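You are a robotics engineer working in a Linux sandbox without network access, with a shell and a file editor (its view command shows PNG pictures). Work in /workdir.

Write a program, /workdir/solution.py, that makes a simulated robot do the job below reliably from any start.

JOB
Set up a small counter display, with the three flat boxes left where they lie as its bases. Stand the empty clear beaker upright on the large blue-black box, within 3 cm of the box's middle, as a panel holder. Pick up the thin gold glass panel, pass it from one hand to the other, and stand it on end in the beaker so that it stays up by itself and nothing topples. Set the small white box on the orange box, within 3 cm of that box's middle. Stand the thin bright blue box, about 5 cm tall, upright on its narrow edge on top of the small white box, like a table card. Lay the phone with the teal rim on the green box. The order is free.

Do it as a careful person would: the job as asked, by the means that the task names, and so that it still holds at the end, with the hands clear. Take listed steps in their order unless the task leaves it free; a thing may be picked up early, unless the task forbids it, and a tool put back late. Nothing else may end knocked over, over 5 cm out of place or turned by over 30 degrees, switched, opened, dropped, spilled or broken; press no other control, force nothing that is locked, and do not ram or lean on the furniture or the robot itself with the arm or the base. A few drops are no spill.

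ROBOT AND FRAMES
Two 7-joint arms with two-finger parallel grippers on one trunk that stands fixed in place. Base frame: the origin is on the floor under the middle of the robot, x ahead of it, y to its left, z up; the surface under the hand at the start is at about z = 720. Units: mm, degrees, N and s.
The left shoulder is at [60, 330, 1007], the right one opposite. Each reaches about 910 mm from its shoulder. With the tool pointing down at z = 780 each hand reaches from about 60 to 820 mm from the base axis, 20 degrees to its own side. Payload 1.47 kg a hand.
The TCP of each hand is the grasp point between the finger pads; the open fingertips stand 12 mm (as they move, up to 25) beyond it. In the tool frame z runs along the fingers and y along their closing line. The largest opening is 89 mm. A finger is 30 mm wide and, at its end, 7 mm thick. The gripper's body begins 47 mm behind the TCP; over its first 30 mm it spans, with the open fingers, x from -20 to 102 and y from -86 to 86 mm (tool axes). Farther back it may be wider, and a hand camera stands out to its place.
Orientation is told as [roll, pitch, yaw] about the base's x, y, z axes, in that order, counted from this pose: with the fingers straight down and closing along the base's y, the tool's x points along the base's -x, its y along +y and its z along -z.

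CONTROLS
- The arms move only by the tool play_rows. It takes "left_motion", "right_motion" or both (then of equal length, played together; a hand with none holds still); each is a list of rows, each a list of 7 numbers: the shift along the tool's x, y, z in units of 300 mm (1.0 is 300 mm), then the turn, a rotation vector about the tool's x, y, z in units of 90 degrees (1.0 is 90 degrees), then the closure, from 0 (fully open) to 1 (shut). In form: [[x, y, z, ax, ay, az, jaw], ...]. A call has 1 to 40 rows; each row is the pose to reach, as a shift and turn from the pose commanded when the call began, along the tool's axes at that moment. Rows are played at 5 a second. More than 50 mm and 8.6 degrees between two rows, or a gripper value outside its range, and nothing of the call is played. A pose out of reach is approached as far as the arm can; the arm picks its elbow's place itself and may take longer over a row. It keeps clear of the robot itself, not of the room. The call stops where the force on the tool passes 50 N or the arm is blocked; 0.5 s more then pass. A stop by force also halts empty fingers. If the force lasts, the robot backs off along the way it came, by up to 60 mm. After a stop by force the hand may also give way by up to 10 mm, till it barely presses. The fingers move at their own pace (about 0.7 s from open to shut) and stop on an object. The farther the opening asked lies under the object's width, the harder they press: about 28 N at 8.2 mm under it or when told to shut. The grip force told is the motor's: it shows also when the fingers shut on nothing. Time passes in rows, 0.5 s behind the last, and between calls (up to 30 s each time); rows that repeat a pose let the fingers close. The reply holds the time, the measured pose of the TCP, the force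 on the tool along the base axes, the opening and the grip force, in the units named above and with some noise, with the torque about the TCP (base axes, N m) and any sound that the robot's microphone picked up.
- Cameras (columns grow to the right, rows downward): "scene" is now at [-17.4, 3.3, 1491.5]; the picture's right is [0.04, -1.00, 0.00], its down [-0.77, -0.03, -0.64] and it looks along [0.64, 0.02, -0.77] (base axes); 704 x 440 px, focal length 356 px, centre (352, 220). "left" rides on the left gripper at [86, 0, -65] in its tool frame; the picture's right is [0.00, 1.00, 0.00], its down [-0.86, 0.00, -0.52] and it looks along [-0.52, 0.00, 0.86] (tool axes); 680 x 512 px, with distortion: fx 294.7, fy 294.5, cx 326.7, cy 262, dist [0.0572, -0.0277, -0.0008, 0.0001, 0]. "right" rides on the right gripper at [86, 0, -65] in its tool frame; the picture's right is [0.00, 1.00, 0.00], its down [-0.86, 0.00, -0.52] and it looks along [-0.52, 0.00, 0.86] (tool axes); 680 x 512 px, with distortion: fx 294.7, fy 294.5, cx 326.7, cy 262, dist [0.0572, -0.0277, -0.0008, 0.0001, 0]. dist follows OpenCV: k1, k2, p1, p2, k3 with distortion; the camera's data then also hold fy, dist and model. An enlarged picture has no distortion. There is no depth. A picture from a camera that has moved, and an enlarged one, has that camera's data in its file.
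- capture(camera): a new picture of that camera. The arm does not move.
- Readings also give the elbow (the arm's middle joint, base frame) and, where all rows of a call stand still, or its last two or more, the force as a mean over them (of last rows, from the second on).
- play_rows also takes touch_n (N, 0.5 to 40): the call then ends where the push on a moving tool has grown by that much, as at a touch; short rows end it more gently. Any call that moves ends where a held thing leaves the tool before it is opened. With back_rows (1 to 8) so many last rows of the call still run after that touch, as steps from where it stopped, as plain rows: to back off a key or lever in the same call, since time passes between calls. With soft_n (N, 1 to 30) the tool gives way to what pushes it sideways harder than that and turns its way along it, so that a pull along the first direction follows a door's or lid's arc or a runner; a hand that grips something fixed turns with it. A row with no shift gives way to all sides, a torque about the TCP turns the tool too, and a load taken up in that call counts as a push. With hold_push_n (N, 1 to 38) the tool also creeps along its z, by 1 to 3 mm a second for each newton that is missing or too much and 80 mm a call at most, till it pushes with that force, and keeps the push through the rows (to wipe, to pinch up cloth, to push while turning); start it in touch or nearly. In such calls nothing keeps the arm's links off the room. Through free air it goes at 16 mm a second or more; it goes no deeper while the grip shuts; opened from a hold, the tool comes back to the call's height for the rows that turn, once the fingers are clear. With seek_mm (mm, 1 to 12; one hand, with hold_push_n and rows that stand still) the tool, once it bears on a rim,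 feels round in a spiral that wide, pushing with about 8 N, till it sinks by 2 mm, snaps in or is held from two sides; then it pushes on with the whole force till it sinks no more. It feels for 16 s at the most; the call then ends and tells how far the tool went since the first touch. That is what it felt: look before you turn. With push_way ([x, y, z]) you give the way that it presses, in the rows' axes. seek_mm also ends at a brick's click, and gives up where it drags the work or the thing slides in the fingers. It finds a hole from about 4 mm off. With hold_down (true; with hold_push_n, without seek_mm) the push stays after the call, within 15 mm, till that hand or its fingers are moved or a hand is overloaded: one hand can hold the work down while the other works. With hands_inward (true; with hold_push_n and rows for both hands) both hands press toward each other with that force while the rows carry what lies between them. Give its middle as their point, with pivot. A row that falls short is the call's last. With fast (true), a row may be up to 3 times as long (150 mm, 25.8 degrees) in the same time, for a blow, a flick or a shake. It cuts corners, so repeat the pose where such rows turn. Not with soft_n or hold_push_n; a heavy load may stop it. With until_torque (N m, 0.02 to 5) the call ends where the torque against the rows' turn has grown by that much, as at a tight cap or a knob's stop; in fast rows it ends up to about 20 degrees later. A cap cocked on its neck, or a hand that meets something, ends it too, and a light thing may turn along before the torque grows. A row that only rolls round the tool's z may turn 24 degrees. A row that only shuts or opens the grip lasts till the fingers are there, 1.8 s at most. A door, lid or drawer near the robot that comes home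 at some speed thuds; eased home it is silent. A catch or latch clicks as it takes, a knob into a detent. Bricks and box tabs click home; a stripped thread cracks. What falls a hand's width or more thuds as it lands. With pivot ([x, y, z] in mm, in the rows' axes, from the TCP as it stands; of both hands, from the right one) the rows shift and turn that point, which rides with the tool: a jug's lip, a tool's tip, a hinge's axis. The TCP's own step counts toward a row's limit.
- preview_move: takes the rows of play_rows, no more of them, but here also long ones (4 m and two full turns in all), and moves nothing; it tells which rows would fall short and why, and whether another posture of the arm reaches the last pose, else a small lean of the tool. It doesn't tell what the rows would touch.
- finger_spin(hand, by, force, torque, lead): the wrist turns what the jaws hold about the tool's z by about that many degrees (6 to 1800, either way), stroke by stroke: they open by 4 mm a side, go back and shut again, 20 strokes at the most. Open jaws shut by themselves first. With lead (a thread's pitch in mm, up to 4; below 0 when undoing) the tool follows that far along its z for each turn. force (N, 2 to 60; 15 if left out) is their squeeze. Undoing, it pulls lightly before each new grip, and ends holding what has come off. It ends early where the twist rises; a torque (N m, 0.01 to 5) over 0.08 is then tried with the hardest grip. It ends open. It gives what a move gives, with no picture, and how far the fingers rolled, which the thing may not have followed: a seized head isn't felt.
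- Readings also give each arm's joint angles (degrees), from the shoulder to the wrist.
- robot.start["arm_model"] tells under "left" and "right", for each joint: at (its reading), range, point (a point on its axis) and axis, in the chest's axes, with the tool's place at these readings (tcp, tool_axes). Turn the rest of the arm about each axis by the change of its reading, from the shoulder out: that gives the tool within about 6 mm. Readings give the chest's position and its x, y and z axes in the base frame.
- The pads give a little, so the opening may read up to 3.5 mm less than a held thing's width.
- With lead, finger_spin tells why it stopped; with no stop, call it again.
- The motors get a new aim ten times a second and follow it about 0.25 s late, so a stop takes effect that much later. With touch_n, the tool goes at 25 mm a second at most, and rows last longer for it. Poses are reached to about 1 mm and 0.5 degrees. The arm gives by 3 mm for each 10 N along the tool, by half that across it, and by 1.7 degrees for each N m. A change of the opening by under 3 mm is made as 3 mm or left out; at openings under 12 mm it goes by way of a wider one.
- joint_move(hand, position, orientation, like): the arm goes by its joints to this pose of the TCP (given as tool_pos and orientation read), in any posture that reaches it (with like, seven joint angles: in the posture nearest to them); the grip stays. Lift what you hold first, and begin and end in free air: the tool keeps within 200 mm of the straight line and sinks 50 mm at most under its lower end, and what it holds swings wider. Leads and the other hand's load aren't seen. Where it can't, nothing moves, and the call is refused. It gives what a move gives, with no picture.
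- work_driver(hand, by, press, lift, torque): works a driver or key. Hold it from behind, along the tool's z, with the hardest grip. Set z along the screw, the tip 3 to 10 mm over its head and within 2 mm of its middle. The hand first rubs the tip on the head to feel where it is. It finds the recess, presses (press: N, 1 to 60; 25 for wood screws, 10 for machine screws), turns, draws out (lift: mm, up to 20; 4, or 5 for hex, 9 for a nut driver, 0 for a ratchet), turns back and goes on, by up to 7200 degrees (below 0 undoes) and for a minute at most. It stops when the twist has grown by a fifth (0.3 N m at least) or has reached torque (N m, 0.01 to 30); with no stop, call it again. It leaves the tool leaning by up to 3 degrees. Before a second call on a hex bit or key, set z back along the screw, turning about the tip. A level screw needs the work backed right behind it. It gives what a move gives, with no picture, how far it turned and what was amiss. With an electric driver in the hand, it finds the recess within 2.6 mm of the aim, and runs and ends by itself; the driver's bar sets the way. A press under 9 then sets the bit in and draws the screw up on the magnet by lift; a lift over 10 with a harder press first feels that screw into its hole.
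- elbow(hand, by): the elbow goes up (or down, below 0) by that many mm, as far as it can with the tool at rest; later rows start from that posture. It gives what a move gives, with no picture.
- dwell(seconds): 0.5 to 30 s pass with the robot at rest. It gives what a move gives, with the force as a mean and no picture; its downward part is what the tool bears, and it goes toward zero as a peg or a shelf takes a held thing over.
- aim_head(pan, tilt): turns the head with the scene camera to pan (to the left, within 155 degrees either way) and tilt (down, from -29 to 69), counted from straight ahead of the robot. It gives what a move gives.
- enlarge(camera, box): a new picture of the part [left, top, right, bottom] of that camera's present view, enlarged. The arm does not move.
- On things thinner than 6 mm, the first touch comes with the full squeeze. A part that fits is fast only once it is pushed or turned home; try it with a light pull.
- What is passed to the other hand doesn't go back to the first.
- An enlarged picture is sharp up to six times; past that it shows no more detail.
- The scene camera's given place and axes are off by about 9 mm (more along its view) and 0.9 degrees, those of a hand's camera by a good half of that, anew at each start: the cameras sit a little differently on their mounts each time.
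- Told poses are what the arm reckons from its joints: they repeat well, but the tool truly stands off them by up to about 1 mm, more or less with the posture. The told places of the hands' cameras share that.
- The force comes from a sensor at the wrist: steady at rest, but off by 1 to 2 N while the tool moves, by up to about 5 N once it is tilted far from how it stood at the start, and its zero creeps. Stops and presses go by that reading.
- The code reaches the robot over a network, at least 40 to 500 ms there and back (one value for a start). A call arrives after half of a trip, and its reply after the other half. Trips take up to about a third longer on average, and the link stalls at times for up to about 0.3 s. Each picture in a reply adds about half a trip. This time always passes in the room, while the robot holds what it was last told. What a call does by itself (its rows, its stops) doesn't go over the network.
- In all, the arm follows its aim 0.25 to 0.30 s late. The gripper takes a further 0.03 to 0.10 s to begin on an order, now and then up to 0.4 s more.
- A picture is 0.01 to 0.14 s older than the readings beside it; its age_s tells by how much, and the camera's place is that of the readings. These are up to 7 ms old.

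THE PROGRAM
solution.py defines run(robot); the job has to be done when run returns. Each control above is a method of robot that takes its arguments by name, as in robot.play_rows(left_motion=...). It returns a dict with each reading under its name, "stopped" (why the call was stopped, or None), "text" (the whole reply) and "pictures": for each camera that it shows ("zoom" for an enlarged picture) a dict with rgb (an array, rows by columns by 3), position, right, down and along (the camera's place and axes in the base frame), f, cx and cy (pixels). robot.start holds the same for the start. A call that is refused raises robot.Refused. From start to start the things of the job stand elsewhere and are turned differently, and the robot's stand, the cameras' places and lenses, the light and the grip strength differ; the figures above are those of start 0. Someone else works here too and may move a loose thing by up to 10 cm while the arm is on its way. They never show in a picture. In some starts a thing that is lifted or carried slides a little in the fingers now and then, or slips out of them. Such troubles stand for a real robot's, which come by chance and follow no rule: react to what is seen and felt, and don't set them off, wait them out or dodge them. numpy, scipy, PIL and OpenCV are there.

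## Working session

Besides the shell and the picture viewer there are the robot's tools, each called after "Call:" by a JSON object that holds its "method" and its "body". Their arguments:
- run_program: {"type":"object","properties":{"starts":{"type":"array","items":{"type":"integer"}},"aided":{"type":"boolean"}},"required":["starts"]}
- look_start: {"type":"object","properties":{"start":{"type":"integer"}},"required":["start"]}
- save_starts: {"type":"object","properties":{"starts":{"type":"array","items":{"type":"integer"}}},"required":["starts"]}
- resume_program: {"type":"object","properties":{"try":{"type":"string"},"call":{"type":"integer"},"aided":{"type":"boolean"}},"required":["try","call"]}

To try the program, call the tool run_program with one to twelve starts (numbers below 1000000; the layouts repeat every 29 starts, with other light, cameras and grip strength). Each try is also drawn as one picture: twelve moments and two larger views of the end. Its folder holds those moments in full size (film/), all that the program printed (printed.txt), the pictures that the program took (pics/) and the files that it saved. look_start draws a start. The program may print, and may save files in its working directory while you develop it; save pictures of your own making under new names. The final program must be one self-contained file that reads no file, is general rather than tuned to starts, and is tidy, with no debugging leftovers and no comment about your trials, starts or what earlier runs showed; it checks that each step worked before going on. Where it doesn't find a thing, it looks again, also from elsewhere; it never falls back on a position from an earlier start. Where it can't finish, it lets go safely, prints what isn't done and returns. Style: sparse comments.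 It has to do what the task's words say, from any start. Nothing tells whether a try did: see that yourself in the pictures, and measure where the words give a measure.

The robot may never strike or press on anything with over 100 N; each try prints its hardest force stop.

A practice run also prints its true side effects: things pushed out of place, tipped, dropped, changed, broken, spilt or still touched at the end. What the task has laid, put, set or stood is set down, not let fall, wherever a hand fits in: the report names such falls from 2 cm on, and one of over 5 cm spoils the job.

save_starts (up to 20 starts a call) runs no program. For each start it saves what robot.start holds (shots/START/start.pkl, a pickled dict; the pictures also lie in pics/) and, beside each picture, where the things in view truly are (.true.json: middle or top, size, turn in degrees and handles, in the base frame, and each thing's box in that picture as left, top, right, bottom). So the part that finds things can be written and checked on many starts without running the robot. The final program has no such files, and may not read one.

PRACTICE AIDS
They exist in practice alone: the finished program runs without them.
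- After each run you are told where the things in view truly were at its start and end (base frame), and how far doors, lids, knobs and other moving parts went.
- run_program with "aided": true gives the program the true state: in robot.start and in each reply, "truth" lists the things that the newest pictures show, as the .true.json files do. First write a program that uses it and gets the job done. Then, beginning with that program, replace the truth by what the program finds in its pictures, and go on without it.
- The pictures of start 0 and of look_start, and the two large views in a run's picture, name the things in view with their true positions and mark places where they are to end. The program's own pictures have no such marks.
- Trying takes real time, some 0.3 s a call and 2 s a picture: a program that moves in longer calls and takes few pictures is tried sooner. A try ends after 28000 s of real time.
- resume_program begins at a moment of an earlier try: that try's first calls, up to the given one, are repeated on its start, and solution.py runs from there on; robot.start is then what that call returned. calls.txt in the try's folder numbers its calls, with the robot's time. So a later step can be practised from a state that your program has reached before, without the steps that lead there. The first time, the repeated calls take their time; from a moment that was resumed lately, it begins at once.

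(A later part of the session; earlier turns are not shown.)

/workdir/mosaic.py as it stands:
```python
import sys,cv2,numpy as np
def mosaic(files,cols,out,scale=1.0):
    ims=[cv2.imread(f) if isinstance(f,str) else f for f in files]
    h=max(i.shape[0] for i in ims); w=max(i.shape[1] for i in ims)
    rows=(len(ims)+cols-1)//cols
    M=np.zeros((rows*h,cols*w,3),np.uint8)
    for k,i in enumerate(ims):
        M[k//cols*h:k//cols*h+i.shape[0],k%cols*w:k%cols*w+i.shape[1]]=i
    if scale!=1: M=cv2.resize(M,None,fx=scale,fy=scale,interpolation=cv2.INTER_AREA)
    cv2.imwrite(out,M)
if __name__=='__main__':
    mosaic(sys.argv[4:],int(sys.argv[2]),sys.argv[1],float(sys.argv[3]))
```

View /workdir/v/m.png

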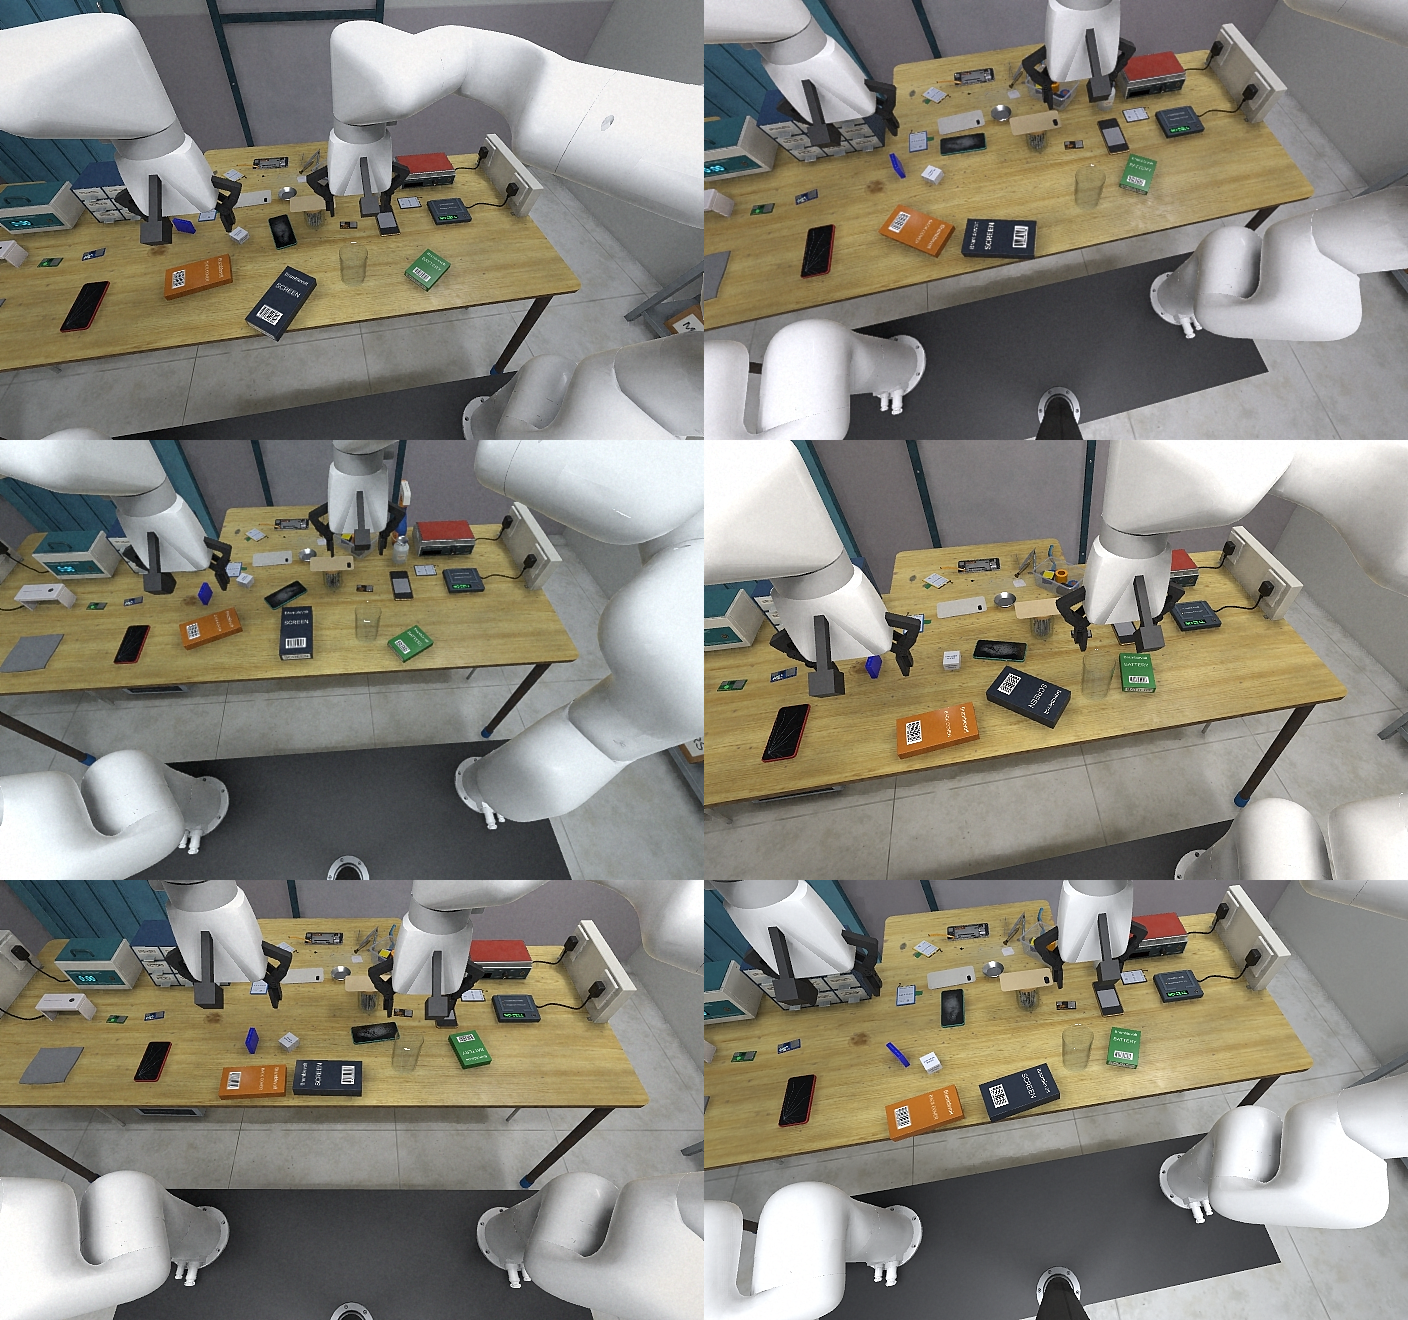

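```bash
cd /workdir; cat > base0.py <<'E'
import time, pickle
import numpy as np, cv2
from scipy.spatial.transform import Rotation as Rot
R0=np.diag([-1.,1,-1])
def rpy(o): return Rot.from_euler('xyz',o,degrees=True).as_matrix()@R0
class Bot:
    def __init__(s,robot):
        s.r=robot; s.st=dict(robot.start); s.jaw={'left':0.,'right':0.}; s.n=0
    def upd(s,rep):
        s.st.update({k:v for k,v in rep.items()}); return rep
    def pose(s,h): return np.array(s.st[h+'_tool_pos'],float), rpy(s.st[h+'_orientation'])
    def rows(s,h,p,R,step=40,ang=7.5,jaw=None):
        p0,Ra=s.pose(h)
        d=Ra.T@(np.array(p)-p0); rv=Rot.from_matrix(Ra.T@R).as_rotvec(degrees=True)
        n=max(1,int(np.ceil(max(np.linalg.norm(d)/step,np.linalg.norm(rv)/ang))))
        if jaw is not None: s.jaw[h]=jaw
        return [[*(d*k/n/300),*(rv*k/n/90),s.jaw[h]] for k in range(1,n+1)]
    def go(s,h,p,R,step=40,ang=7.5,jaw=None,hold=0,**kw):
        rows=s.rows(h,p,R,step,ang,jaw); rows+= [rows[-1]]*hold
        rep=s.upd(s.r.play_rows(**{h+'_motion':[[float(x) for x in r] for r in rows]},**kw))
        print('go',h,np.round(p),'->',s.st[h+'_tool_pos'],s.st[h+'_orientation'],s.st[h+'_joint angles'],'gap',s.st[h+'_finger_gap'],'F',s.st[h+'_contact_force'],rep['stopped'],list(rep.get('pictures',{})))
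        return rep
E
cat base0.py > solution.py; cat >> solution.py <<'E'
def run(robot):
    b=Bot(robot)
    t=time.time()
    print(robot.start.keys()); print(robot.start.get('truth'))
    rep=b.go('left',[400,380,1080],rpy([0,0,0])); print(rep['text']); print(rep.keys()); print(time.time()-t); t=time.time()
    rep=robot.preview_move(right_motion=b.rows('right',[900,-100,900],rpy([0,0,0]),step=200)); print(rep); print(time.time()-t); t=time.time()
    rep=robot.preview_move(right_motion=b.rows('right',[500,-100,900],rpy([0,0,0]),step=200)); print(rep); print(time.time()-t); t=time.time()
    rep=b.go('right',[420,-150,900],rpy([0,0,0]))
    print(time.time()-t); t=time.time()
    rep=robot.capture(camera='right'); print(rep['text'],rep.keys()); print(time.time()-t); t=time.time()
    rep=robot.enlarge(camera='right',box=[170,150,510,406]); print(rep['text'],rep.keys(),{k:(v if k!='rgb' else v.shape) for k,v in rep['pictures']['zoom'].items()}); print(time.time()-t); t=time.time()
    rep=b.go('right',[660,-50,920],rpy([0,0,0]))
    rep=robot.capture(camera='right')
    rep=b.go('right',[400,-380,1080],rpy([0,0,0]))
    rep=robot.aim_head(pan=0,tilt=48); print(rep['text'],list(rep['pictures']))
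    rep=robot.enlarge(camera='scene',box=[176,100,528,320]); print({k:(v if k!='rgb' else v.shape) for k,v in rep['pictures']['zoom'].items()})
    rep=robot.enlarge(camera='scene',box=[370,200,480,290]); print({k:(v if k!='rgb' else v.shape) for k,v in rep['pictures']['zoom'].items()})
    for j in (0.2,0.4,0.6,0.8,0.9,1.0):
        p,R=b.pose('right'); b.go('right',p,R,jaw=j)
E
```

```text
(no output)
```

Call:
{"method": "run_program", "body": {"starts": [0], "aided": true}}

```text
start 0: the program ran to its end; ended at 20 s after 18 calls; force stops 0; side effects: none; picture: runs/003_start0/film.png
truly, at the start (base frame, mm): clear water beaker middle [490.0, -150.0, 778.0], turned 90.0 degrees; screen box middle [503.0, 10.0, 737.0], turned -29.0 degrees; gold glass back middle [730.0, -50.0, 816.0], turned 90.0 degrees; wipes box middle [650.0, 269.0, 733.0], turned -74.0 degrees; back cover box middle [433.0, 334.0, 732.0], turned 25.0 degrees; blue flux box middle [604.0, 388.0, 745.0], turned -52.0 degrees; teal phone middle [735.0, 63.0, 724.0], turned -99.0 degrees; battery box middle [514.0, -360.0, 731.0], turned 20.0 degrees
truly, at the end (base frame, mm): clear water beaker middle [490.0, -150.0, 778.0], turned 90.0 degrees; screen box middle [503.0, 10.0, 737.0], turned -29.0 degrees; gold glass back middle [730.0, -50.0, 816.0], turned 90.0 degrees; wipes box middle [650.0, 269.0, 733.0], turned -74.0 degrees; back cover box middle [433.0, 334.0, 732.0], turned 25.0 degrees; blue flux box middle [604.0, 388.0, 745.0], turned -52.0 degrees; teal phone middle [735.0, 63.0, 724.0], turned -99.0 degrees; battery box middle [514.0, -360.0, 731.0], turned 20.0 degrees; red phone middle [500.0, 600.0, 724.0], turned 90.0 degrees
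truly, parts that move: alcohol pump dish slides from 0 (shut) to 4 (open) mm: -0 at the start, -0 to -0 on the way, -0 at the end
 920] -> [659.3, -49.7, 921.2] [0.1, -0.1, -0.1] [37.9, 43.7, -21.6, 64.1, 15.3, 74.7, -162.2] gap 88.7 F [-0.2, 0.0, 0.1] None []
go right [ 400 -380 1080] -> [402.5, -379.6, 1080.2] [-0.1, 0.1, 0.0] [35.1, -31.7, -32.0, 122.3, -16.3, 85.6, -171.6] gap 88.7 F [-0.1, 0.2, -0.1] None []
t: 12.4
left_tool_pos: [399.7, 380.2, 1080.0]
left_orientation: [0.0, 0.0, 0.1]
left_contact_force: [0.2, -0.2, -0.2]
left_moment: [0.02, 0.02, 0.0]
left_finger_gap: 88.7
left_gripper_force: 0.0
left_joint angles: [61.8, -46.0, -45.8, 121.2, -31.1, 93.9, -156.1]
left_elbow: [6.0, 511.1, 1237.1]
right_tool_pos: [402.5, -379.6, 1080.2]
right_orientation: [0.0, 0.1, 0.0]
right_contact_force: [-0.1, 0.0, 0.1]
right_moment: [0.0, -0.02, 0.0]
right_finger_gap: 88.7
right_gripper_force: 0.2
right_joint angles: [35.1, -31.7, -32.0, 122.3, -16.3, 85.6, -171.6]
right_elbow: [-18.9, -420.0, 1280.1]
chest position: [0.1, 0.0, 1006.9]
chest axes: [[1.0, 0.0, 0.0], [0.0, 1.0, 0.0], [0.0, 0.0, 1.0]]
head pan, tilt: [0.1, 48.0] []
{'position': array([-1.4600e+01,  2.0000e-01,  1.4954e+03]), 'right': array([ 0.0017, -1.    ,  0.    ]), 'down': array([-0.7426, -0.0013, -0.6697]), 'along': array([ 0.6697,  0.0012, -0.7426]), 'f': 711.4, 'cx': 352.0, 'cy': 240.0, 'age_s': 0.043, 'rgb': (440, 704, 3)}
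{'position': array([-1.4600e+01,  2.0000e-01,  1.4954e+03]), 'right': array([ 0.0017, -1.    ,  0.    ]), 'down': array([-0.7426, -0.0013, -0.6697]), 'along': array([ 0.6697,  0.0012, -0.7426]), 'f': 1738.9, 'cx': -4.9, 'cy': 97.8, 'age_s': 0.043, 'rgb': (440, 704, 3)}
go right [ 402. -380. 1080.] -> [402.7, -380.6, 1080.2] [-0.1, 0.1, 0.0] [35.1, -31.7, -32.1, 122.3, -16.3, 85.6, -171.7] gap 70.7 F [-0.1, 0.1, 0.0] None []
go right [ 403. -381. 1080.] -> [402.7, -380.6, 1080.4] [-0.1, 0.0, 0.2] [35.1, -31.8, -32.1, 122.3, -16.4, 85.6, -171.9] gap 52.7 F [-0.1, 0.1, 0.2] None []
go right [ 403. -381. 1080.] -> [402.7, -380.6, 1080.3] [-0.1, 0.0, 0.2] [35.1, -31.7, -32.1, 122.3, -16.4, 85.6, -171.9] gap 36.0 F [-0.3, 0.1, 0.0] None []
go right [ 403. -381. 1080.] -> [402.7, -380.6, 1080.3] [-0.1, 0.0, 0.2] [35.1, -31.7, -32.1, 122.3, -16.4, 85.6, -171.9] gap 18.0 F [-0.1, 0.1, 0.2] None []
go right [ 403. -381. 1080.] -> [402.7, -380.6, 1080.3] [-0.1, 0.0, 0.2] [35.1, -31.7, -32.1, 122.3, -16.4, 85.6, -171.9] gap 8.1 F [-0.1, 0.3, -0.1] None []
go right [ 403. -381. 1080.] -> [402.7, -380.6, 1080.3] [-0.1, 0.0, 0.2] [35.1, -31.7, -32.1, 122.3, -16.4, 85.6, -171.9] gap 0.0 F [-0.1, 0.1, 0.1] None []
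```

```bash
cd /workdir; ls -R runs/003_start0 | head -50; cut -c1-700 runs/003_start0/printed.txt | head -120 | grep -v "^left_\|^chest\|^right_[cmfg]"; cat runs/003_start0/calls.txt | cut -c1-200
```

```text
runs/003_start0:
calls.txt
film
film.png
pics
printed.txt
solution.py

runs/003_start0/film:
00_0s.png
01_0s.png
02_7s.png
03_7s.png
04_7s.png
05_12s.png
06_12s.png
07_18s.png
08_18s.png
09_18s.png
10_20s.png
11_20s.png

runs/003_start0/pics:
000_left.json
000_left.png
000_right.json
000_right.png
000_scene.json
000_scene.png
005_right.json
005_right.png
006_zoom.json
006_zoom.png
009_right.json
009_right.png
013_zoom.json
013_zoom.png
014_zoom.json
014_zoom.png
dict_keys(['stopped', 'text', 't', 'left_tool_pos', 'left_orientation', 'left_contact_force', 'left_moment', 'left_finger_gap', 'left_gripper_force', 'left_joint angles', 'left_elbow', 'right_tool_pos', 'right_orientation', 'right_contact_force', 'right_moment', 'right_finger_gap', 'right_gripper_force', 'right_joint angles', 'right_elbow', 'chest position', 'chest axes', 'head pan, tilt', 'truth', 'pictures', 'arm_model'])
[{'name': 'clear water beaker', 'centre': [490.0, -150.0, 778.0], 'size': [80.0, 78.0, 115.0], 'yaw': 90.0, 'tilt': 0, 'foot_top_z': [720.0, 835.0]}, {'name': 'screen box', 'centre': [503.0, 10.0, 737.0], 'size': [100.0, 190.0, 35.0], 'yaw': -29.0, 'tilt': 0, 'foot_top_z': [720.0, 755.0]}, {'name': 'gold glass back', 'centre': [730.0, -50.0, 816.0], 'size': [149.0, 71.0, 2.0], 'yaw': 90.0, 'tilt': 0, 'foot_top_z': [815.0, 817.0]}, {'name': 'wipes box', 'centre': [650.0, 269.0, 733.0], 'size': [42.0, 46.0, 26.0], 'yaw': -74.0, 'tilt': 0, 'foot_top_z': [720.0, 746.0]}, {'name': 'back cover box', 'centre': [433.0, 334.0, 732.0], 'size': [95.0, 180.0, 25.0], 'yaw': 25.0, 'tilt': 0, 'foot_top_z':
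go left [ 400  380 1080] -> [399.8, 380.5, 1079.9] [-0.2, 0.0, 0.0] [61.9, -46.1, -46.0, 121.2, -31.0, 93.9, -156.1] gap 88.7 F [-0.2, 0.0, -0.2] None []
t: 1.7
right_tool_pos: [374.6, -114.2, 1150.3]
right_orientation: [0.1, -0.1, -0.1]
right_joint angles: [55.9, -17.5, -17.0, 103.7, -5.0, 93.0, -140.6]
right_elbow: [50.0, -371.9, 1302.1]
left joints allow a turn about the tool's z of: [60.0, -360.0]
head pan, tilt: [2.2, 50.5]
dict_keys(['stopped', 'text', 't', 'left_tool_pos', 'left_orientation', 'left_contact_force', 'left_moment', 'left_finger_gap', 'left_gripper_force', 'left_joint angles', 'left_elbow', 'right_tool_pos', 'right_orientation', 'right_contact_force', 'right_moment', 'right_finger_gap', 'right_gripper_force', 'right_joint angles', 'right_elbow', "left joints allow a turn about the tool's z of", 'chest position', 'chest axes', 'head pan, tilt', 'truth', 'pictures'])
3.2286953926086426
{'stopped': None, 'text': 'right hand would fall short: row 2, 3 (row 2: the arm is stretched; short by 23.0 mm and 0.0 degrees; no clear posture reaches the last pose from here)', 'right hand would fall short': 'row 2, 3 (row 2: the arm is stretched; short by 23.0 mm and 0.0 degrees; no clear posture reaches the last pose from here)', 'truth': [{'name': 'clear water beaker', 'centre': [490.0, -150.0, 778.0], 'size': [80.0, 78.0, 115.0], 'yaw': 90.0, 'tilt': 0, 'foot_top_z': [720.0, 835.0]}, {'name': 'screen box', 'centre': [503.0, 10.0, 737.0], 'size': [100.0, 190.0, 35.0], 'yaw': -29.0, 'tilt': 0, 'foot_top_z': [720.0, 755.0]}, {'name': 'gold glass back', 'centre': [730.0, -50.0, 816.0], '
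1.021230697631836
{'stopped': None, 'text': 'every row is in reach', 'every row is in reach': '', 'truth': [{'name': 'clear water beaker', 'centre': [490.0, -150.0, 778.0], 'size': [80.0, 78.0, 115.0], 'yaw': 90.0, 'tilt': 0, 'foot_top_z': [720.0, 835.0]}, {'name': 'screen box', 'centre': [503.0, 10.0, 737.0], 'size': [100.0, 190.0, 35.0], 'yaw': -29.0, 'tilt': 0, 'foot_top_z': [720.0, 755.0]}, {'name': 'gold glass back', 'centre': [730.0, -50.0, 816.0], 'size': [149.0, 71.0, 2.0], 'yaw': 90.0, 'tilt': 0, 'foot_top_z': [815.0, 817.0]}, {'name': 'wipes box', 'centre': [650.0, 269.0, 733.0], 'size': [42.0, 46.0, 26.0], 'yaw': -74.0, 'tilt': 0, 'foot_top_z': [720.0, 746.0]}, {'name': 'back cover box', 'centre': 
0.34798717498779297
go right [ 420 -150  900] -> [419.9, -149.9, 900.0] [0.1, 0.0, -0.1] [51.3, -8.5, -24.3, 137.1, -4.4, 50.8, -149.9] gap 88.7 F [-0.2, -0.1, 0.3] None []
3.907722234725952
taken dict_keys(['stopped', 'text', 'taken', 'truth', 'pictures'])
1.7178258895874023
2.02 times; it has an f, cx and cy of its own dict_keys(['stopped', 'text', '2.02 times; it has an f, cx and cy of its own', 'truth', 'pictures']) {'position': array([ 334.1, -149.5,  965.3]), 'right': array([0.0016, 1.    , 0.0028]), 'down': array([ 0.8563, -0.0029,  0.5165]), 'along': array([ 0.5165,  0.0016, -0.8563]), 'f': 596.1, 'cx': 314.0, 'cy': 224.7, 'age_s': 0.025, 'rgb': (513, 680, 3)}
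1.4842529296875
go right [660 -50 920] -> [659.3, -49.7, 921.2] [0.1, -0.1, -0.1] [37.9, 43.7, -21.6, 64.1, 15.3, 74.7, -162.2] gap 88.7 F [-0.2, 0.0, 0.1] None []
go right [ 400 -380 1080] -> [402.5, -379.6, 1080.2] [-0.1, 0.1, 0.0] [35.1, -31.7, -32.0, 122.3, -16.3, 85.6, -171.6] gap 88.7 F [-0.1, 0.2, -0.1] None []
t: 12.4
right_tool_pos: [402.5, -379.6, 1080.2]
right_orientation: [0.0, 0.1, 0.0]
right_joint angles: [35.1, -31.7, -32.0, 122.3, -16.3, 85.6, -171.6]
right_elbow: [-18.9, -420.0, 1280.1]
head pan, tilt: [0.1, 48.0] []
{'position': array([-1.4600e+01,  2.0000e-01,  1.4954e+03]), 'right': array([ 0.0017, -1.    ,  0.    ]), 'down': array([-0.7426, -0.0013, -0.6697]), 'along': array([ 0.6697,  0.0012, -0.7426]), 'f': 711.4, 'cx': 352.0, 'cy': 240.0, 'age_s': 0.043, 'rgb': (440, 704, 3)}
{'position': array([-1.4600e+01,  2.0000e-01,  1.4954e+03]), 'right': array([ 0.0017, -1.    ,  0.    ]), 'down': array([-0.7426, -0.0013, -0.6697]), 'along': array([ 0.6697,  0.0012, -0.7426]), 'f': 1738.9, 'cx': -4.9, 'cy': 97.8, 'age_s': 0.043, 'rgb': (440, 704, 3)}
go right [ 402. -380. 1080.] -> [402.7, -380.6, 1080.2] [-0.1, 0.1, 0.0] [35.1, -31.7, -32.1, 122.3, -16.3, 85.6, -171.7] gap 70.7 F [-0.1, 0.1, 0.0] None []
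go right [ 403. -381. 1080.] -> [402.7, -380.6, 1080.4] [-0.1, 0.0, 0.2] [35.1, -31.8, -32.1, 122.3, -16.4, 85.6, -171.9] gap 52.7 F [-0.1, 0.1, 0.2] None []
go right [ 403. -381. 1080.] -> [402.7, -380.6, 1080.3] [-0.1, 0.0, 0.2] [35.1, -31.7, -32.1, 122.3, -16.4, 85.6, -171.9] gap 36.0 F [-0.3, 0.1, 0.0] None []
go right [ 403. -381. 1080.] -> [402.7, -380.6, 1080.3] [-0.1, 0.0, 0.2] [35.1, -31.7, -32.1, 122.3, -16.4, 85.6, -171.9] gap 18.0 F [-0.1, 0.1, 0.2] None []
go right [ 403. -381. 1080.] -> [402.7, -380.6, 1080.3] [-0.1, 0.0, 0.2] [35.1, -31.7, -32.1, 122.3, -16.4, 85.6, -171.9] gap 8.1 F [-0.1, 0.3, -0.1] None []
go right [ 403. -381. 1080.] -> [402.7, -380.6, 1080.3] [-0.1, 0.0, 0.2] [35.1, -31.7, -32.1, 122.3, -16.4, 85.6, -171.9] gap 0.0 F [-0.1, 0.1, 0.1] None []
1 1.7 s play_rows
2 1.8 s preview_move
3 1.9 s preview_move
4 4.0 s play_rows
5 4.1 s capture
6 4.3 s enlarge
7 7.2 s play_rows
8 7.3 s capture
9 11.2 s play_rows
10 12.4 s aim_head
11 12.5 s enlarge
12 12.7 s enlarge
13 14.6 s play_rows
14 15.7 s play_rows
15 16.9 s play_rows
16 18.0 s play_rows
17 19.0 s play_rows
18 20.1 s play_rows
```

```bash
cd /workdir; P=runs/003_start0/pics; python3 mosaic.py v/m.png 2 1 $P/005_right.png $P/006_zoom.png $P/009_right.png $P/014_zoom.png
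```

```text
(no output)
```

View /workdir/v/m.png

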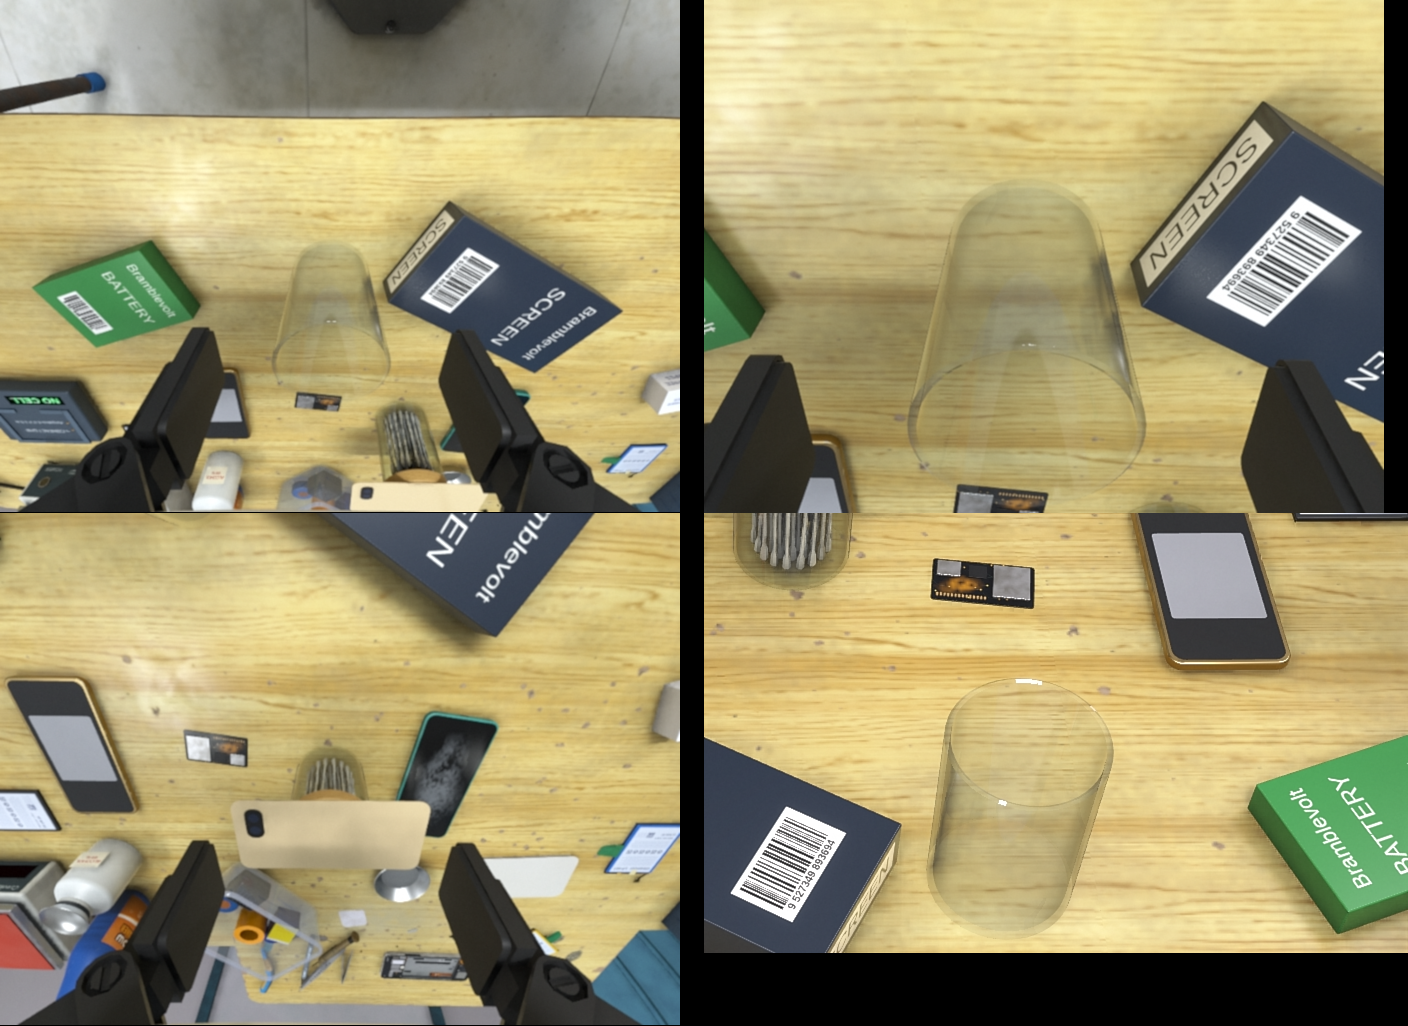

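View /workdir/runs/003_start0/pics/013_zoom.png

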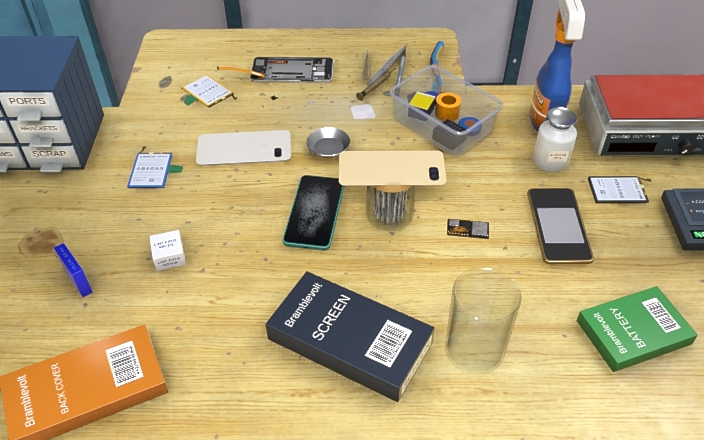

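```bash
cd /workdir; cat > kin0.py <<'E'
import pickle,numpy as np
d=pickle.load(open('shots/0/start.pkl','rb'))
for s in (0,5,17):
  d=pickle.load(open(f'shots/{s}/start.pkl','rb'))
  for h in ('left','right'):
    m=d['arm_model'][h]; P=np.array(m['point']); A=np.array(m['axis']); t=np.array(m['tcp']); T=np.array(m['tool_axes'])
    z=T[2]; v=t-P[5]
    u=-(v-z*(v@z)); u/=np.linalg.norm(u)
    print(h,np.linalg.norm(P[3]-P[1]),np.linalg.norm(P[5]-P[3]),v@z,np.linalg.norm(v-z*(v@z)),'j7',m['at'][6],'ang of u in tool',np.degrees(np.arctan2(u@T[1],u@T[0])),A[6]@z)
E
python3 kin0.py
cat base0.py > solution.py; cat >> solution.py <<'E'
def tool(z,x):
    z=np.array(z,float); z/=np.linalg.norm(z); x=np.array(x,float); x-=z*(x@z); x/=np.linalg.norm(x)
    return np.stack([x,np.cross(z,x),z],1)
def run(robot):
    b=Bot(robot)
    b.go('left',[400,380,1080],rpy([0,0,0]))
    b.go('right',[480,-100,1000],rpy([0,0,0]))
    b.go('left',[480,230,1060],rpy([0,0,90]))
    b.go('left',[480,130,1030],rpy([-60,0,0])@R0.T@rpy([0,0,90]))
    robot.enlarge(camera='left',box=[140,90,520,376])
    b.go('right',[480,-100,1000],rpy([0,0,90]))
    robot.enlarge(camera='left',box=[140,90,520,376])
    b.go('right',[480,-100,1000],rpy([0,0,90]),jaw=0.9)
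    robot.enlarge(camera='left',box=[140,90,520,376])
    b.go('right',[480,-100,1000],rpy([0,0,180]),jaw=0.0)
    b.go('right',[480,-100,1000],rpy([0,0,270]),jaw=0.0)
    robot.enlarge(camera='left',box=[140,90,520,376])
    b.go('right',[480,-100,1000],rpy([0,0,330]),jaw=0.0)
E
```

```text
left 297.67433547418904 351.1574290827406 246.76493 76.09871472543941 j7 -135.94 ang of u in tool 44.06051453338978 -1.00000074
right 297.627115700166 351.14004328757494 246.82982 76.02042504404028 j7 -140.55 ang of u in tool -39.39289073226693 1.00000353
left 297.6737811766431 351.27547594445014 246.79154000000003 76.0017020577627 j7 -134.59 ang of u in tool 45.410159115974984 -1.00000169
right 297.6245285590554 351.1241091124334 246.78328 76.03805323089428 j7 -141.62 ang of u in tool -38.3712670758107 1.00000136
left 297.6630813520548 351.14740494555843 246.85533 75.97569124398386 j7 -144.12 ang of u in tool 35.870553404937084 -1.00000065
right 297.6296692199889 351.1282529219203 246.77467 75.99021974401884 j7 -148.9 ang of u in tool -31.11185198041919 1.00000117
```

Call:
{"method": "run_program", "body": {"starts": [0], "aided": true}}

```text
start 0: the program ran to its end; ended at 25 s after 13 calls; force stops 0; side effects: none; picture: runs/004_start0/film.png
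truly, at the start (base frame, mm): clear water beaker middle [490.0, -150.0, 778.0], turned 90.0 degrees; screen box middle [503.0, 10.0, 737.0], turned -29.0 degrees; gold glass back middle [730.0, -50.0, 816.0], turned 90.0 degrees; wipes box middle [650.0, 269.0, 733.0], turned -74.0 degrees; back cover box middle [433.0, 334.0, 732.0], turned 25.0 degrees; blue flux box middle [604.0, 388.0, 745.0], turned -52.0 degrees; teal phone middle [735.0, 63.0, 724.0], turned -99.0 degrees; battery box middle [514.0, -360.0, 731.0], turned 20.0 degrees
truly, at the end (base frame, mm): clear water beaker middle [490.0, -150.0, 778.0], turned 90.0 degrees; screen box middle [503.0, 10.0, 737.0], turned -29.0 degrees; gold glass back middle [730.0, -50.0, 816.0], turned 90.0 degrees; wipes box middle [650.0, 269.0, 733.0], turned -74.0 degrees; back cover box middle [433.0, 334.0, 732.0], turned 25.0 degrees; blue flux box middle [604.0, 388.0, 745.0], turned -52.0 degrees; teal phone middle [735.0, 63.0, 724.0], turned -99.0 degrees; battery box middle [514.0, -360.0, 731.0], turned 20.0 degrees; cotton bud pot middle [730.0, -50.0, 767.0], turned 90.0 degrees; black circuit board middle [700.0, -165.0, 721.0], turned 82.0 degrees; gold phone middle [705.0, -300.0, 723.0], turned -180.0 degrees
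go left [ 400  380 1080] -> [399.6, 379.9, 1080.2] [-0.2, 0.0, 0.0] [61.8, -46.0, -45.8, 121.2, -31.0, 93.9, -156.2] gap 88.7 F [-0.5, 0.2, 0.2] None []
go right [ 480 -100 1000] -> [480.7, -100.2, 999.9] [0.0, 0.1, -0.1] [51.7, 0.8, -23.3, 110.6, 0.4, 68.7, -151.6] gap 88.7 F [0.0, -0.1, 0.2] None []
go left [ 480  230 1060] -> [480.5, 230.1, 1060.0] [0.2, 0.2, 90.1] [54.1, -11.6, -36.9, 111.3, -6.8, 78.2, -70.7] gap 88.7 F [-0.1, 0.0, -0.4] None []
go left [ 480  130 1030] -> [480.2, 130.7, 1029.7] [0.0, 60.1, 89.9] [75.1, -18.4, -67.8, 129.9, 51.1, 60.1, -110.9] gap 88.7 F [-0.6, 0.1, 0.3] None []
go right [ 480 -100 1000] -> [480.2, -99.9, 999.2] [0.2, 0.2, 75.2] [-22.1, 96.1, 132.4, 103.0, -86.2, 132.8, -175.2] gap 88.7 F [0.0, 0.3, 0.0] None []
go right [ 480 -100 1000] -> [480.0, -99.9, 999.2] [0.1, 0.3, 75.3] [-22.1, 96.0, 132.3, 102.9, -86.1, 132.8, -175.2] gap 9.6 F [-0.1, 0.3, 0.2] None []
go right [ 480 -100 1000] -> [480.0, -99.9, 999.2] [0.1, 0.3, 75.3] [-22.1, 96.1, 132.3, 102.9, -86.1, 132.8, -175.2] gap 88.7 F [0.0, 0.1, 0.0] None []
go right [ 480 -100 1000] -> [480.4, -99.8, 999.9] [0.0, 0.0, -89.8] [-25.6, 92.2, 128.5, 103.2, -82.3, 127.9, -10.7] gap 88.7 F [-0.3, 0.0, 0.0] None []
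go right [ 480 -100 1000] -> [479.7, -100.0, 1000.5] [0.1, 0.2, -29.9] [-24.0, 94.2, 130.5, 103.2, -84.0, 130.2, -70.3] gap 88.7 F [-0.2, 0.1, -0.1] None []
```

```bash
cd /workdir; ls runs/004_start0/pics/; cat > gm.py <<'E'
import json,cv2,numpy as np,glob
from base0 import rpy
from mosaic import mosaic
fs=sorted(glob.glob('runs/004_start0/pics/*zoom.png'))
poses=[([480.7,-100.2,999.9],[0,.1,-.1],88.7),([480.2,-99.9,999.2],[.2,.2,75.2],88.7),([480,-99.9,999.2],[.1,.3,75.3],9.6),([480.4,-99.8,999.9],[0,0,-89.8],88.7)]
out=[]
for f,(p,o,g) in zip(fs,poses):
    c=json.load(open(f[:-4]+'.json')); im=cv2.imread(f); R=rpy(o)
    def pr(X):
        X=(np.array(X,float)@R.T+p)-c['position']; z=X@c['along']
        return tuple(int(v) for v in (c['cx']+c['f']*(X@c['right'])/z,c['cy']+c['f']*(X@c['down'])/z))
    ax=1 if abs(o[2])>45 else 0
    for z in range(-200,40,20):
        for y in range(-120,121,20):
            X=[0,0,z]; X[ax]=y
            cv2.circle(im,pr(X),2 if (y%100 and z%100) else 3,(0,0,255) if (y%100 and z%100) else (0,255,0),-1)
    out.append(im)
mosaic(out,2,'v/m.png')
E
python3 gm.py
```

```text
000_left.json
000_left.png
000_right.json
000_right.png
000_scene.json
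000_scene.png
006_zoom.json
006_zoom.png
009_zoom.json
009_zoom.png
011_zoom.json
011_zoom.png
015_zoom.json
015_zoom.png
```

View /workdir/v/m.png

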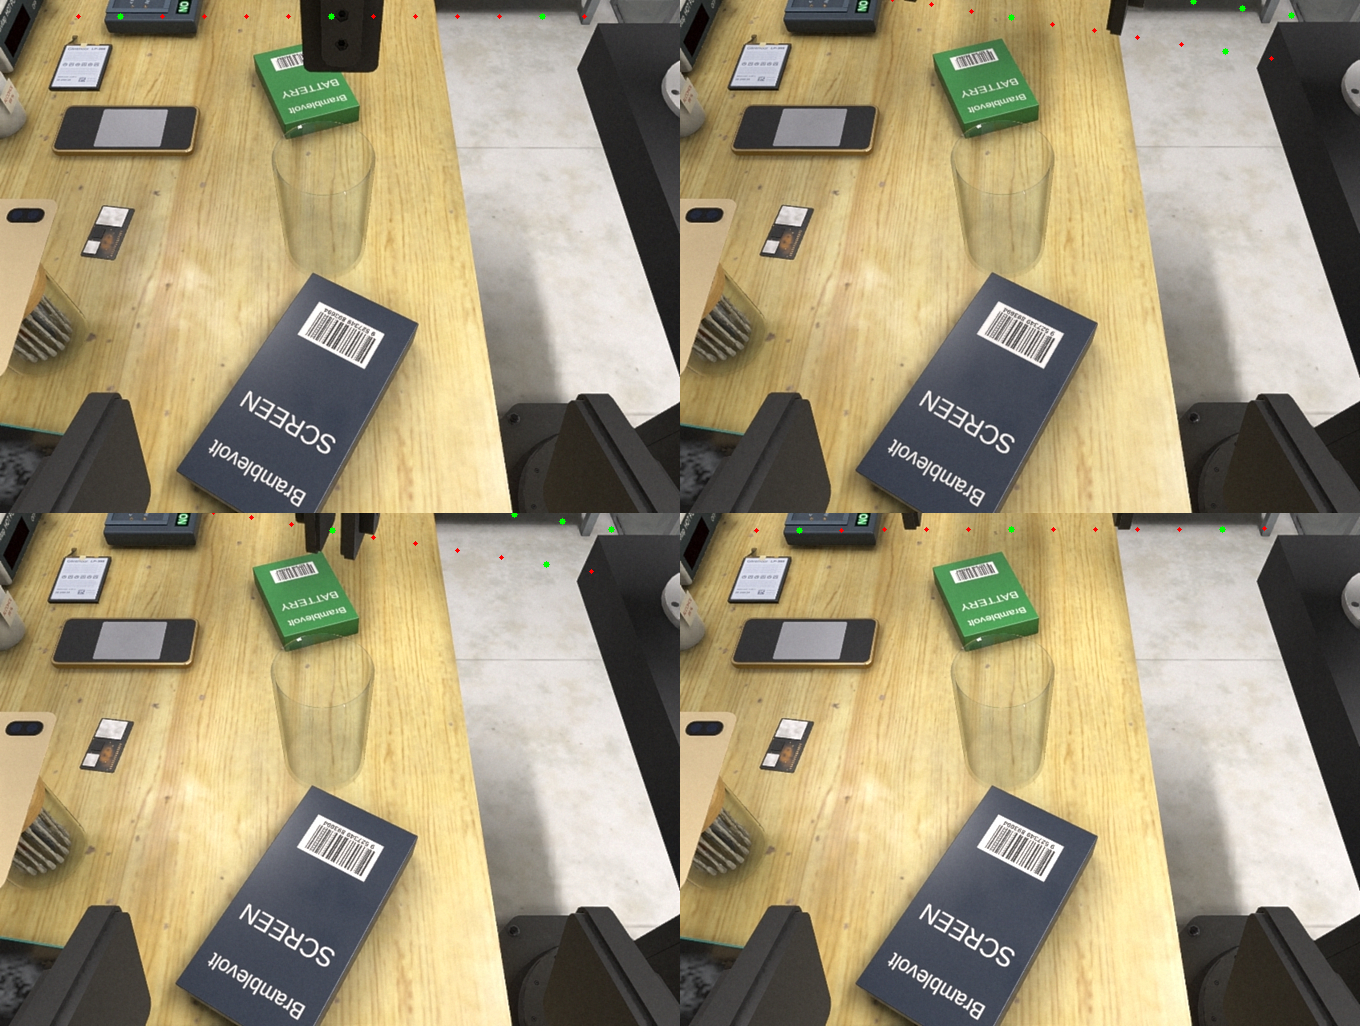

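```bash
cd /workdir; cat base0.py > solution.py; cat >> solution.py <<'E'
def run(robot):
    b=Bot(robot)
    b.go('left',[400,380,1080],rpy([0,0,0]))
    b.go('right',[480,-150,920],rpy([0,0,0]))
    b.go('left',[480,230,1060],rpy([0,0,90]))
    b.go('left',[480,130,1060],rpy([-60,0,0])@R0.T@rpy([0,0,90]))
    robot.capture(camera='left'); print(b.st['right_tool_pos'],b.st['right_orientation'])
    b.go('right',[480,-150,920],rpy([0,0,-90]))
    robot.capture(camera='left')
    b.go('right',[480,-150,920],rpy([0,0,-90]),jaw=0.7)
    robot.capture(camera='left')
    b.go('right',[480,-150,920],rpy([0,0,-180]),jaw=0.0)
    robot.capture(camera='left')
E
cat > gm.py <<'E'
import json,cv2,numpy as np,glob,sys
from base0 import rpy
from mosaic import mosaic
fs=sorted(glob.glob(sys.argv[1]+'/pics/*left.png'))[1:]
out=[]
for f,yaw in zip(fs,(0,-90,-90,-180)):
    c=json.load(open(f[:-4]+'.json')); im=cv2.imread(f); R=rpy([0,0,yaw]); p=np.array([480,-150,920])
    K=np.array([[c['f'],0,c['cx']],[0,c['fy'],c['cy']],[0,0,1]])
    C=np.array([c['right'],c['down'],c['along']])
    ax=1 if abs(yaw)==90 else 0
    Y,Z=np.meshgrid(np.arange(-130,130,.5),np.arange(-330,40,.5))
    X=np.zeros(Y.shape+(3,)); X[...,ax]=Y; X[...,2]=Z
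    Xc=((X@R.T+p)-c['position'])@C.T
    uv=cv2.projectPoints(Xc.reshape(-1,3),np.zeros(3),np.zeros(3),K,np.array(c['dist']))[0].reshape(Y.shape+(2,)).astype(np.float32)
    o=cv2.remap(im,uv[...,0],uv[...,1],cv2.INTER_CUBIC)
    for z in range(-320,40,20):
        for y in range(-120,121,20):
            cv2.circle(o,((y+130)*2,(z+330)*2),2 if (y%100 and z%100) else 3,(0,0,255) if (y%100 and z%100) else (0,255,0),-1)
    out.append(o)
mosaic(out[:3],3,'v/m.png')
E
```

```text
(no output)
```

Call:
{"method": "run_program", "body": {"starts": [0]}}

```text
start 0: the program ran to its end; ended at 18 s after 11 calls; force stops 0; side effects: none; picture: runs/005_start0/film.png
truly, at the start (base frame, mm): clear water beaker middle [490.0, -150.0, 778.0], turned 90.0 degrees; screen box middle [503.0, 10.0, 737.0], turned -29.0 degrees; gold glass back middle [730.0, -50.0, 816.0], turned 90.0 degrees; wipes box middle [650.0, 269.0, 733.0], turned -74.0 degrees; back cover box middle [433.0, 334.0, 732.0], turned 25.0 degrees; blue flux box middle [604.0, 388.0, 745.0], turned -52.0 degrees; teal phone middle [735.0, 63.0, 724.0], turned -99.0 degrees; battery box middle [514.0, -360.0, 731.0], turned 20.0 degrees
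truly, at the end (base frame, mm): clear water beaker middle [490.0, -150.0, 778.0], turned 90.0 degrees; screen box middle [503.0, 10.0, 737.0], turned -29.0 degrees; gold glass back middle [730.0, -50.0, 816.0], turned 90.0 degrees; wipes box middle [650.0, 269.0, 733.0], turned -74.0 degrees; back cover box middle [433.0, 334.0, 732.0], turned 25.0 degrees; blue flux box middle [604.0, 388.0, 745.0], turned -52.0 degrees; teal phone middle [735.0, 63.0, 724.0], turned -99.0 degrees; battery box middle [514.0, -360.0, 731.0], turned 20.0 degrees; black circuit board middle [700.0, -165.0, 721.0], turned 82.0 degrees; cotton bud pot middle [730.0, -50.0, 767.0], turned 90.0 degrees; gold phone middle [705.0, -300.0, 723.0], turned -180.0 degrees; alcohol pump dish middle [850.0, -315.0, 805.0], slid to -0.0 (shut 0.0, open 4.0); alcohol dispenser middle [850.0, -315.0, 759.0], turned -90.0 degrees; flat phone battery middle [780.0, -407.0, 722.0], turned 90.0 degrees
truly, parts that move: alcohol pump dish slides from 0 (shut) to 4 (open) mm: -0 at the start, -0 to -0 on the way, -0 at the end
go left [ 400  380 1080] -> [400.2, 380.7, 1080.3] [-0.2, 0.0, 0.0] [61.8, -46.0, -46.0, 121.1, -31.0, 93.9, -156.3] gap 88.7 F [-0.7, 0.2, -0.1] None []
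go right [ 480 -150  920] -> [479.6, -150.0, 919.5] [0.0, 0.0, -0.1] [49.5, 0.6, -26.4, 124.4, 0.4, 55.0, -157.0] gap 88.7 F [0.0, -0.1, 0.1] None []
go left [ 480  230 1060] -> [480.3, 229.6, 1060.1] [0.2, 0.2, 90.0] [54.2, -11.6, -36.9, 111.3, -6.8, 78.2, -70.7] gap 88.7 F [-0.2, 0.2, 0.1] None []
go left [ 480  130 1060] -> [479.3, 130.1, 1059.5] [-0.3, 59.8, 89.7] [71.3, -20.9, -62.6, 128.0, 47.9, 60.8, -105.7] gap 88.7 F [-0.6, 0.0, 0.4] None []
[479.6, -149.9, 919.9] [0.1, -0.1, -0.1]
go right [ 480 -150  920] -> [480.3, -149.8, 920.2] [0.0, 0.0, -90.0] [47.4, 0.7, -24.2, 124.3, 0.4, 55.1, -67.1] gap 88.7 F [0.0, 0.0, 0.1] None []
go right [ 480 -150  920] -> [480.3, -149.9, 920.2] [0.0, 0.0, -89.9] [47.4, 0.7, -24.3, 124.3, 0.3, 55.0, -67.2] gap 26.7 F [0.0, 0.1, 0.2] None []
go right [ 480 -150  920] -> [479.3, -149.9, 920.1] [-0.1, 0.0, -179.9] [45.4, 0.6, -22.3, 124.4, 0.4, 55.0, 22.8] gap 88.3 F [-0.3, 0.0, -0.1] None []
```

```bash
cd /workdir; python3 gm.py runs/005_start0
```

```text
(no output)
```

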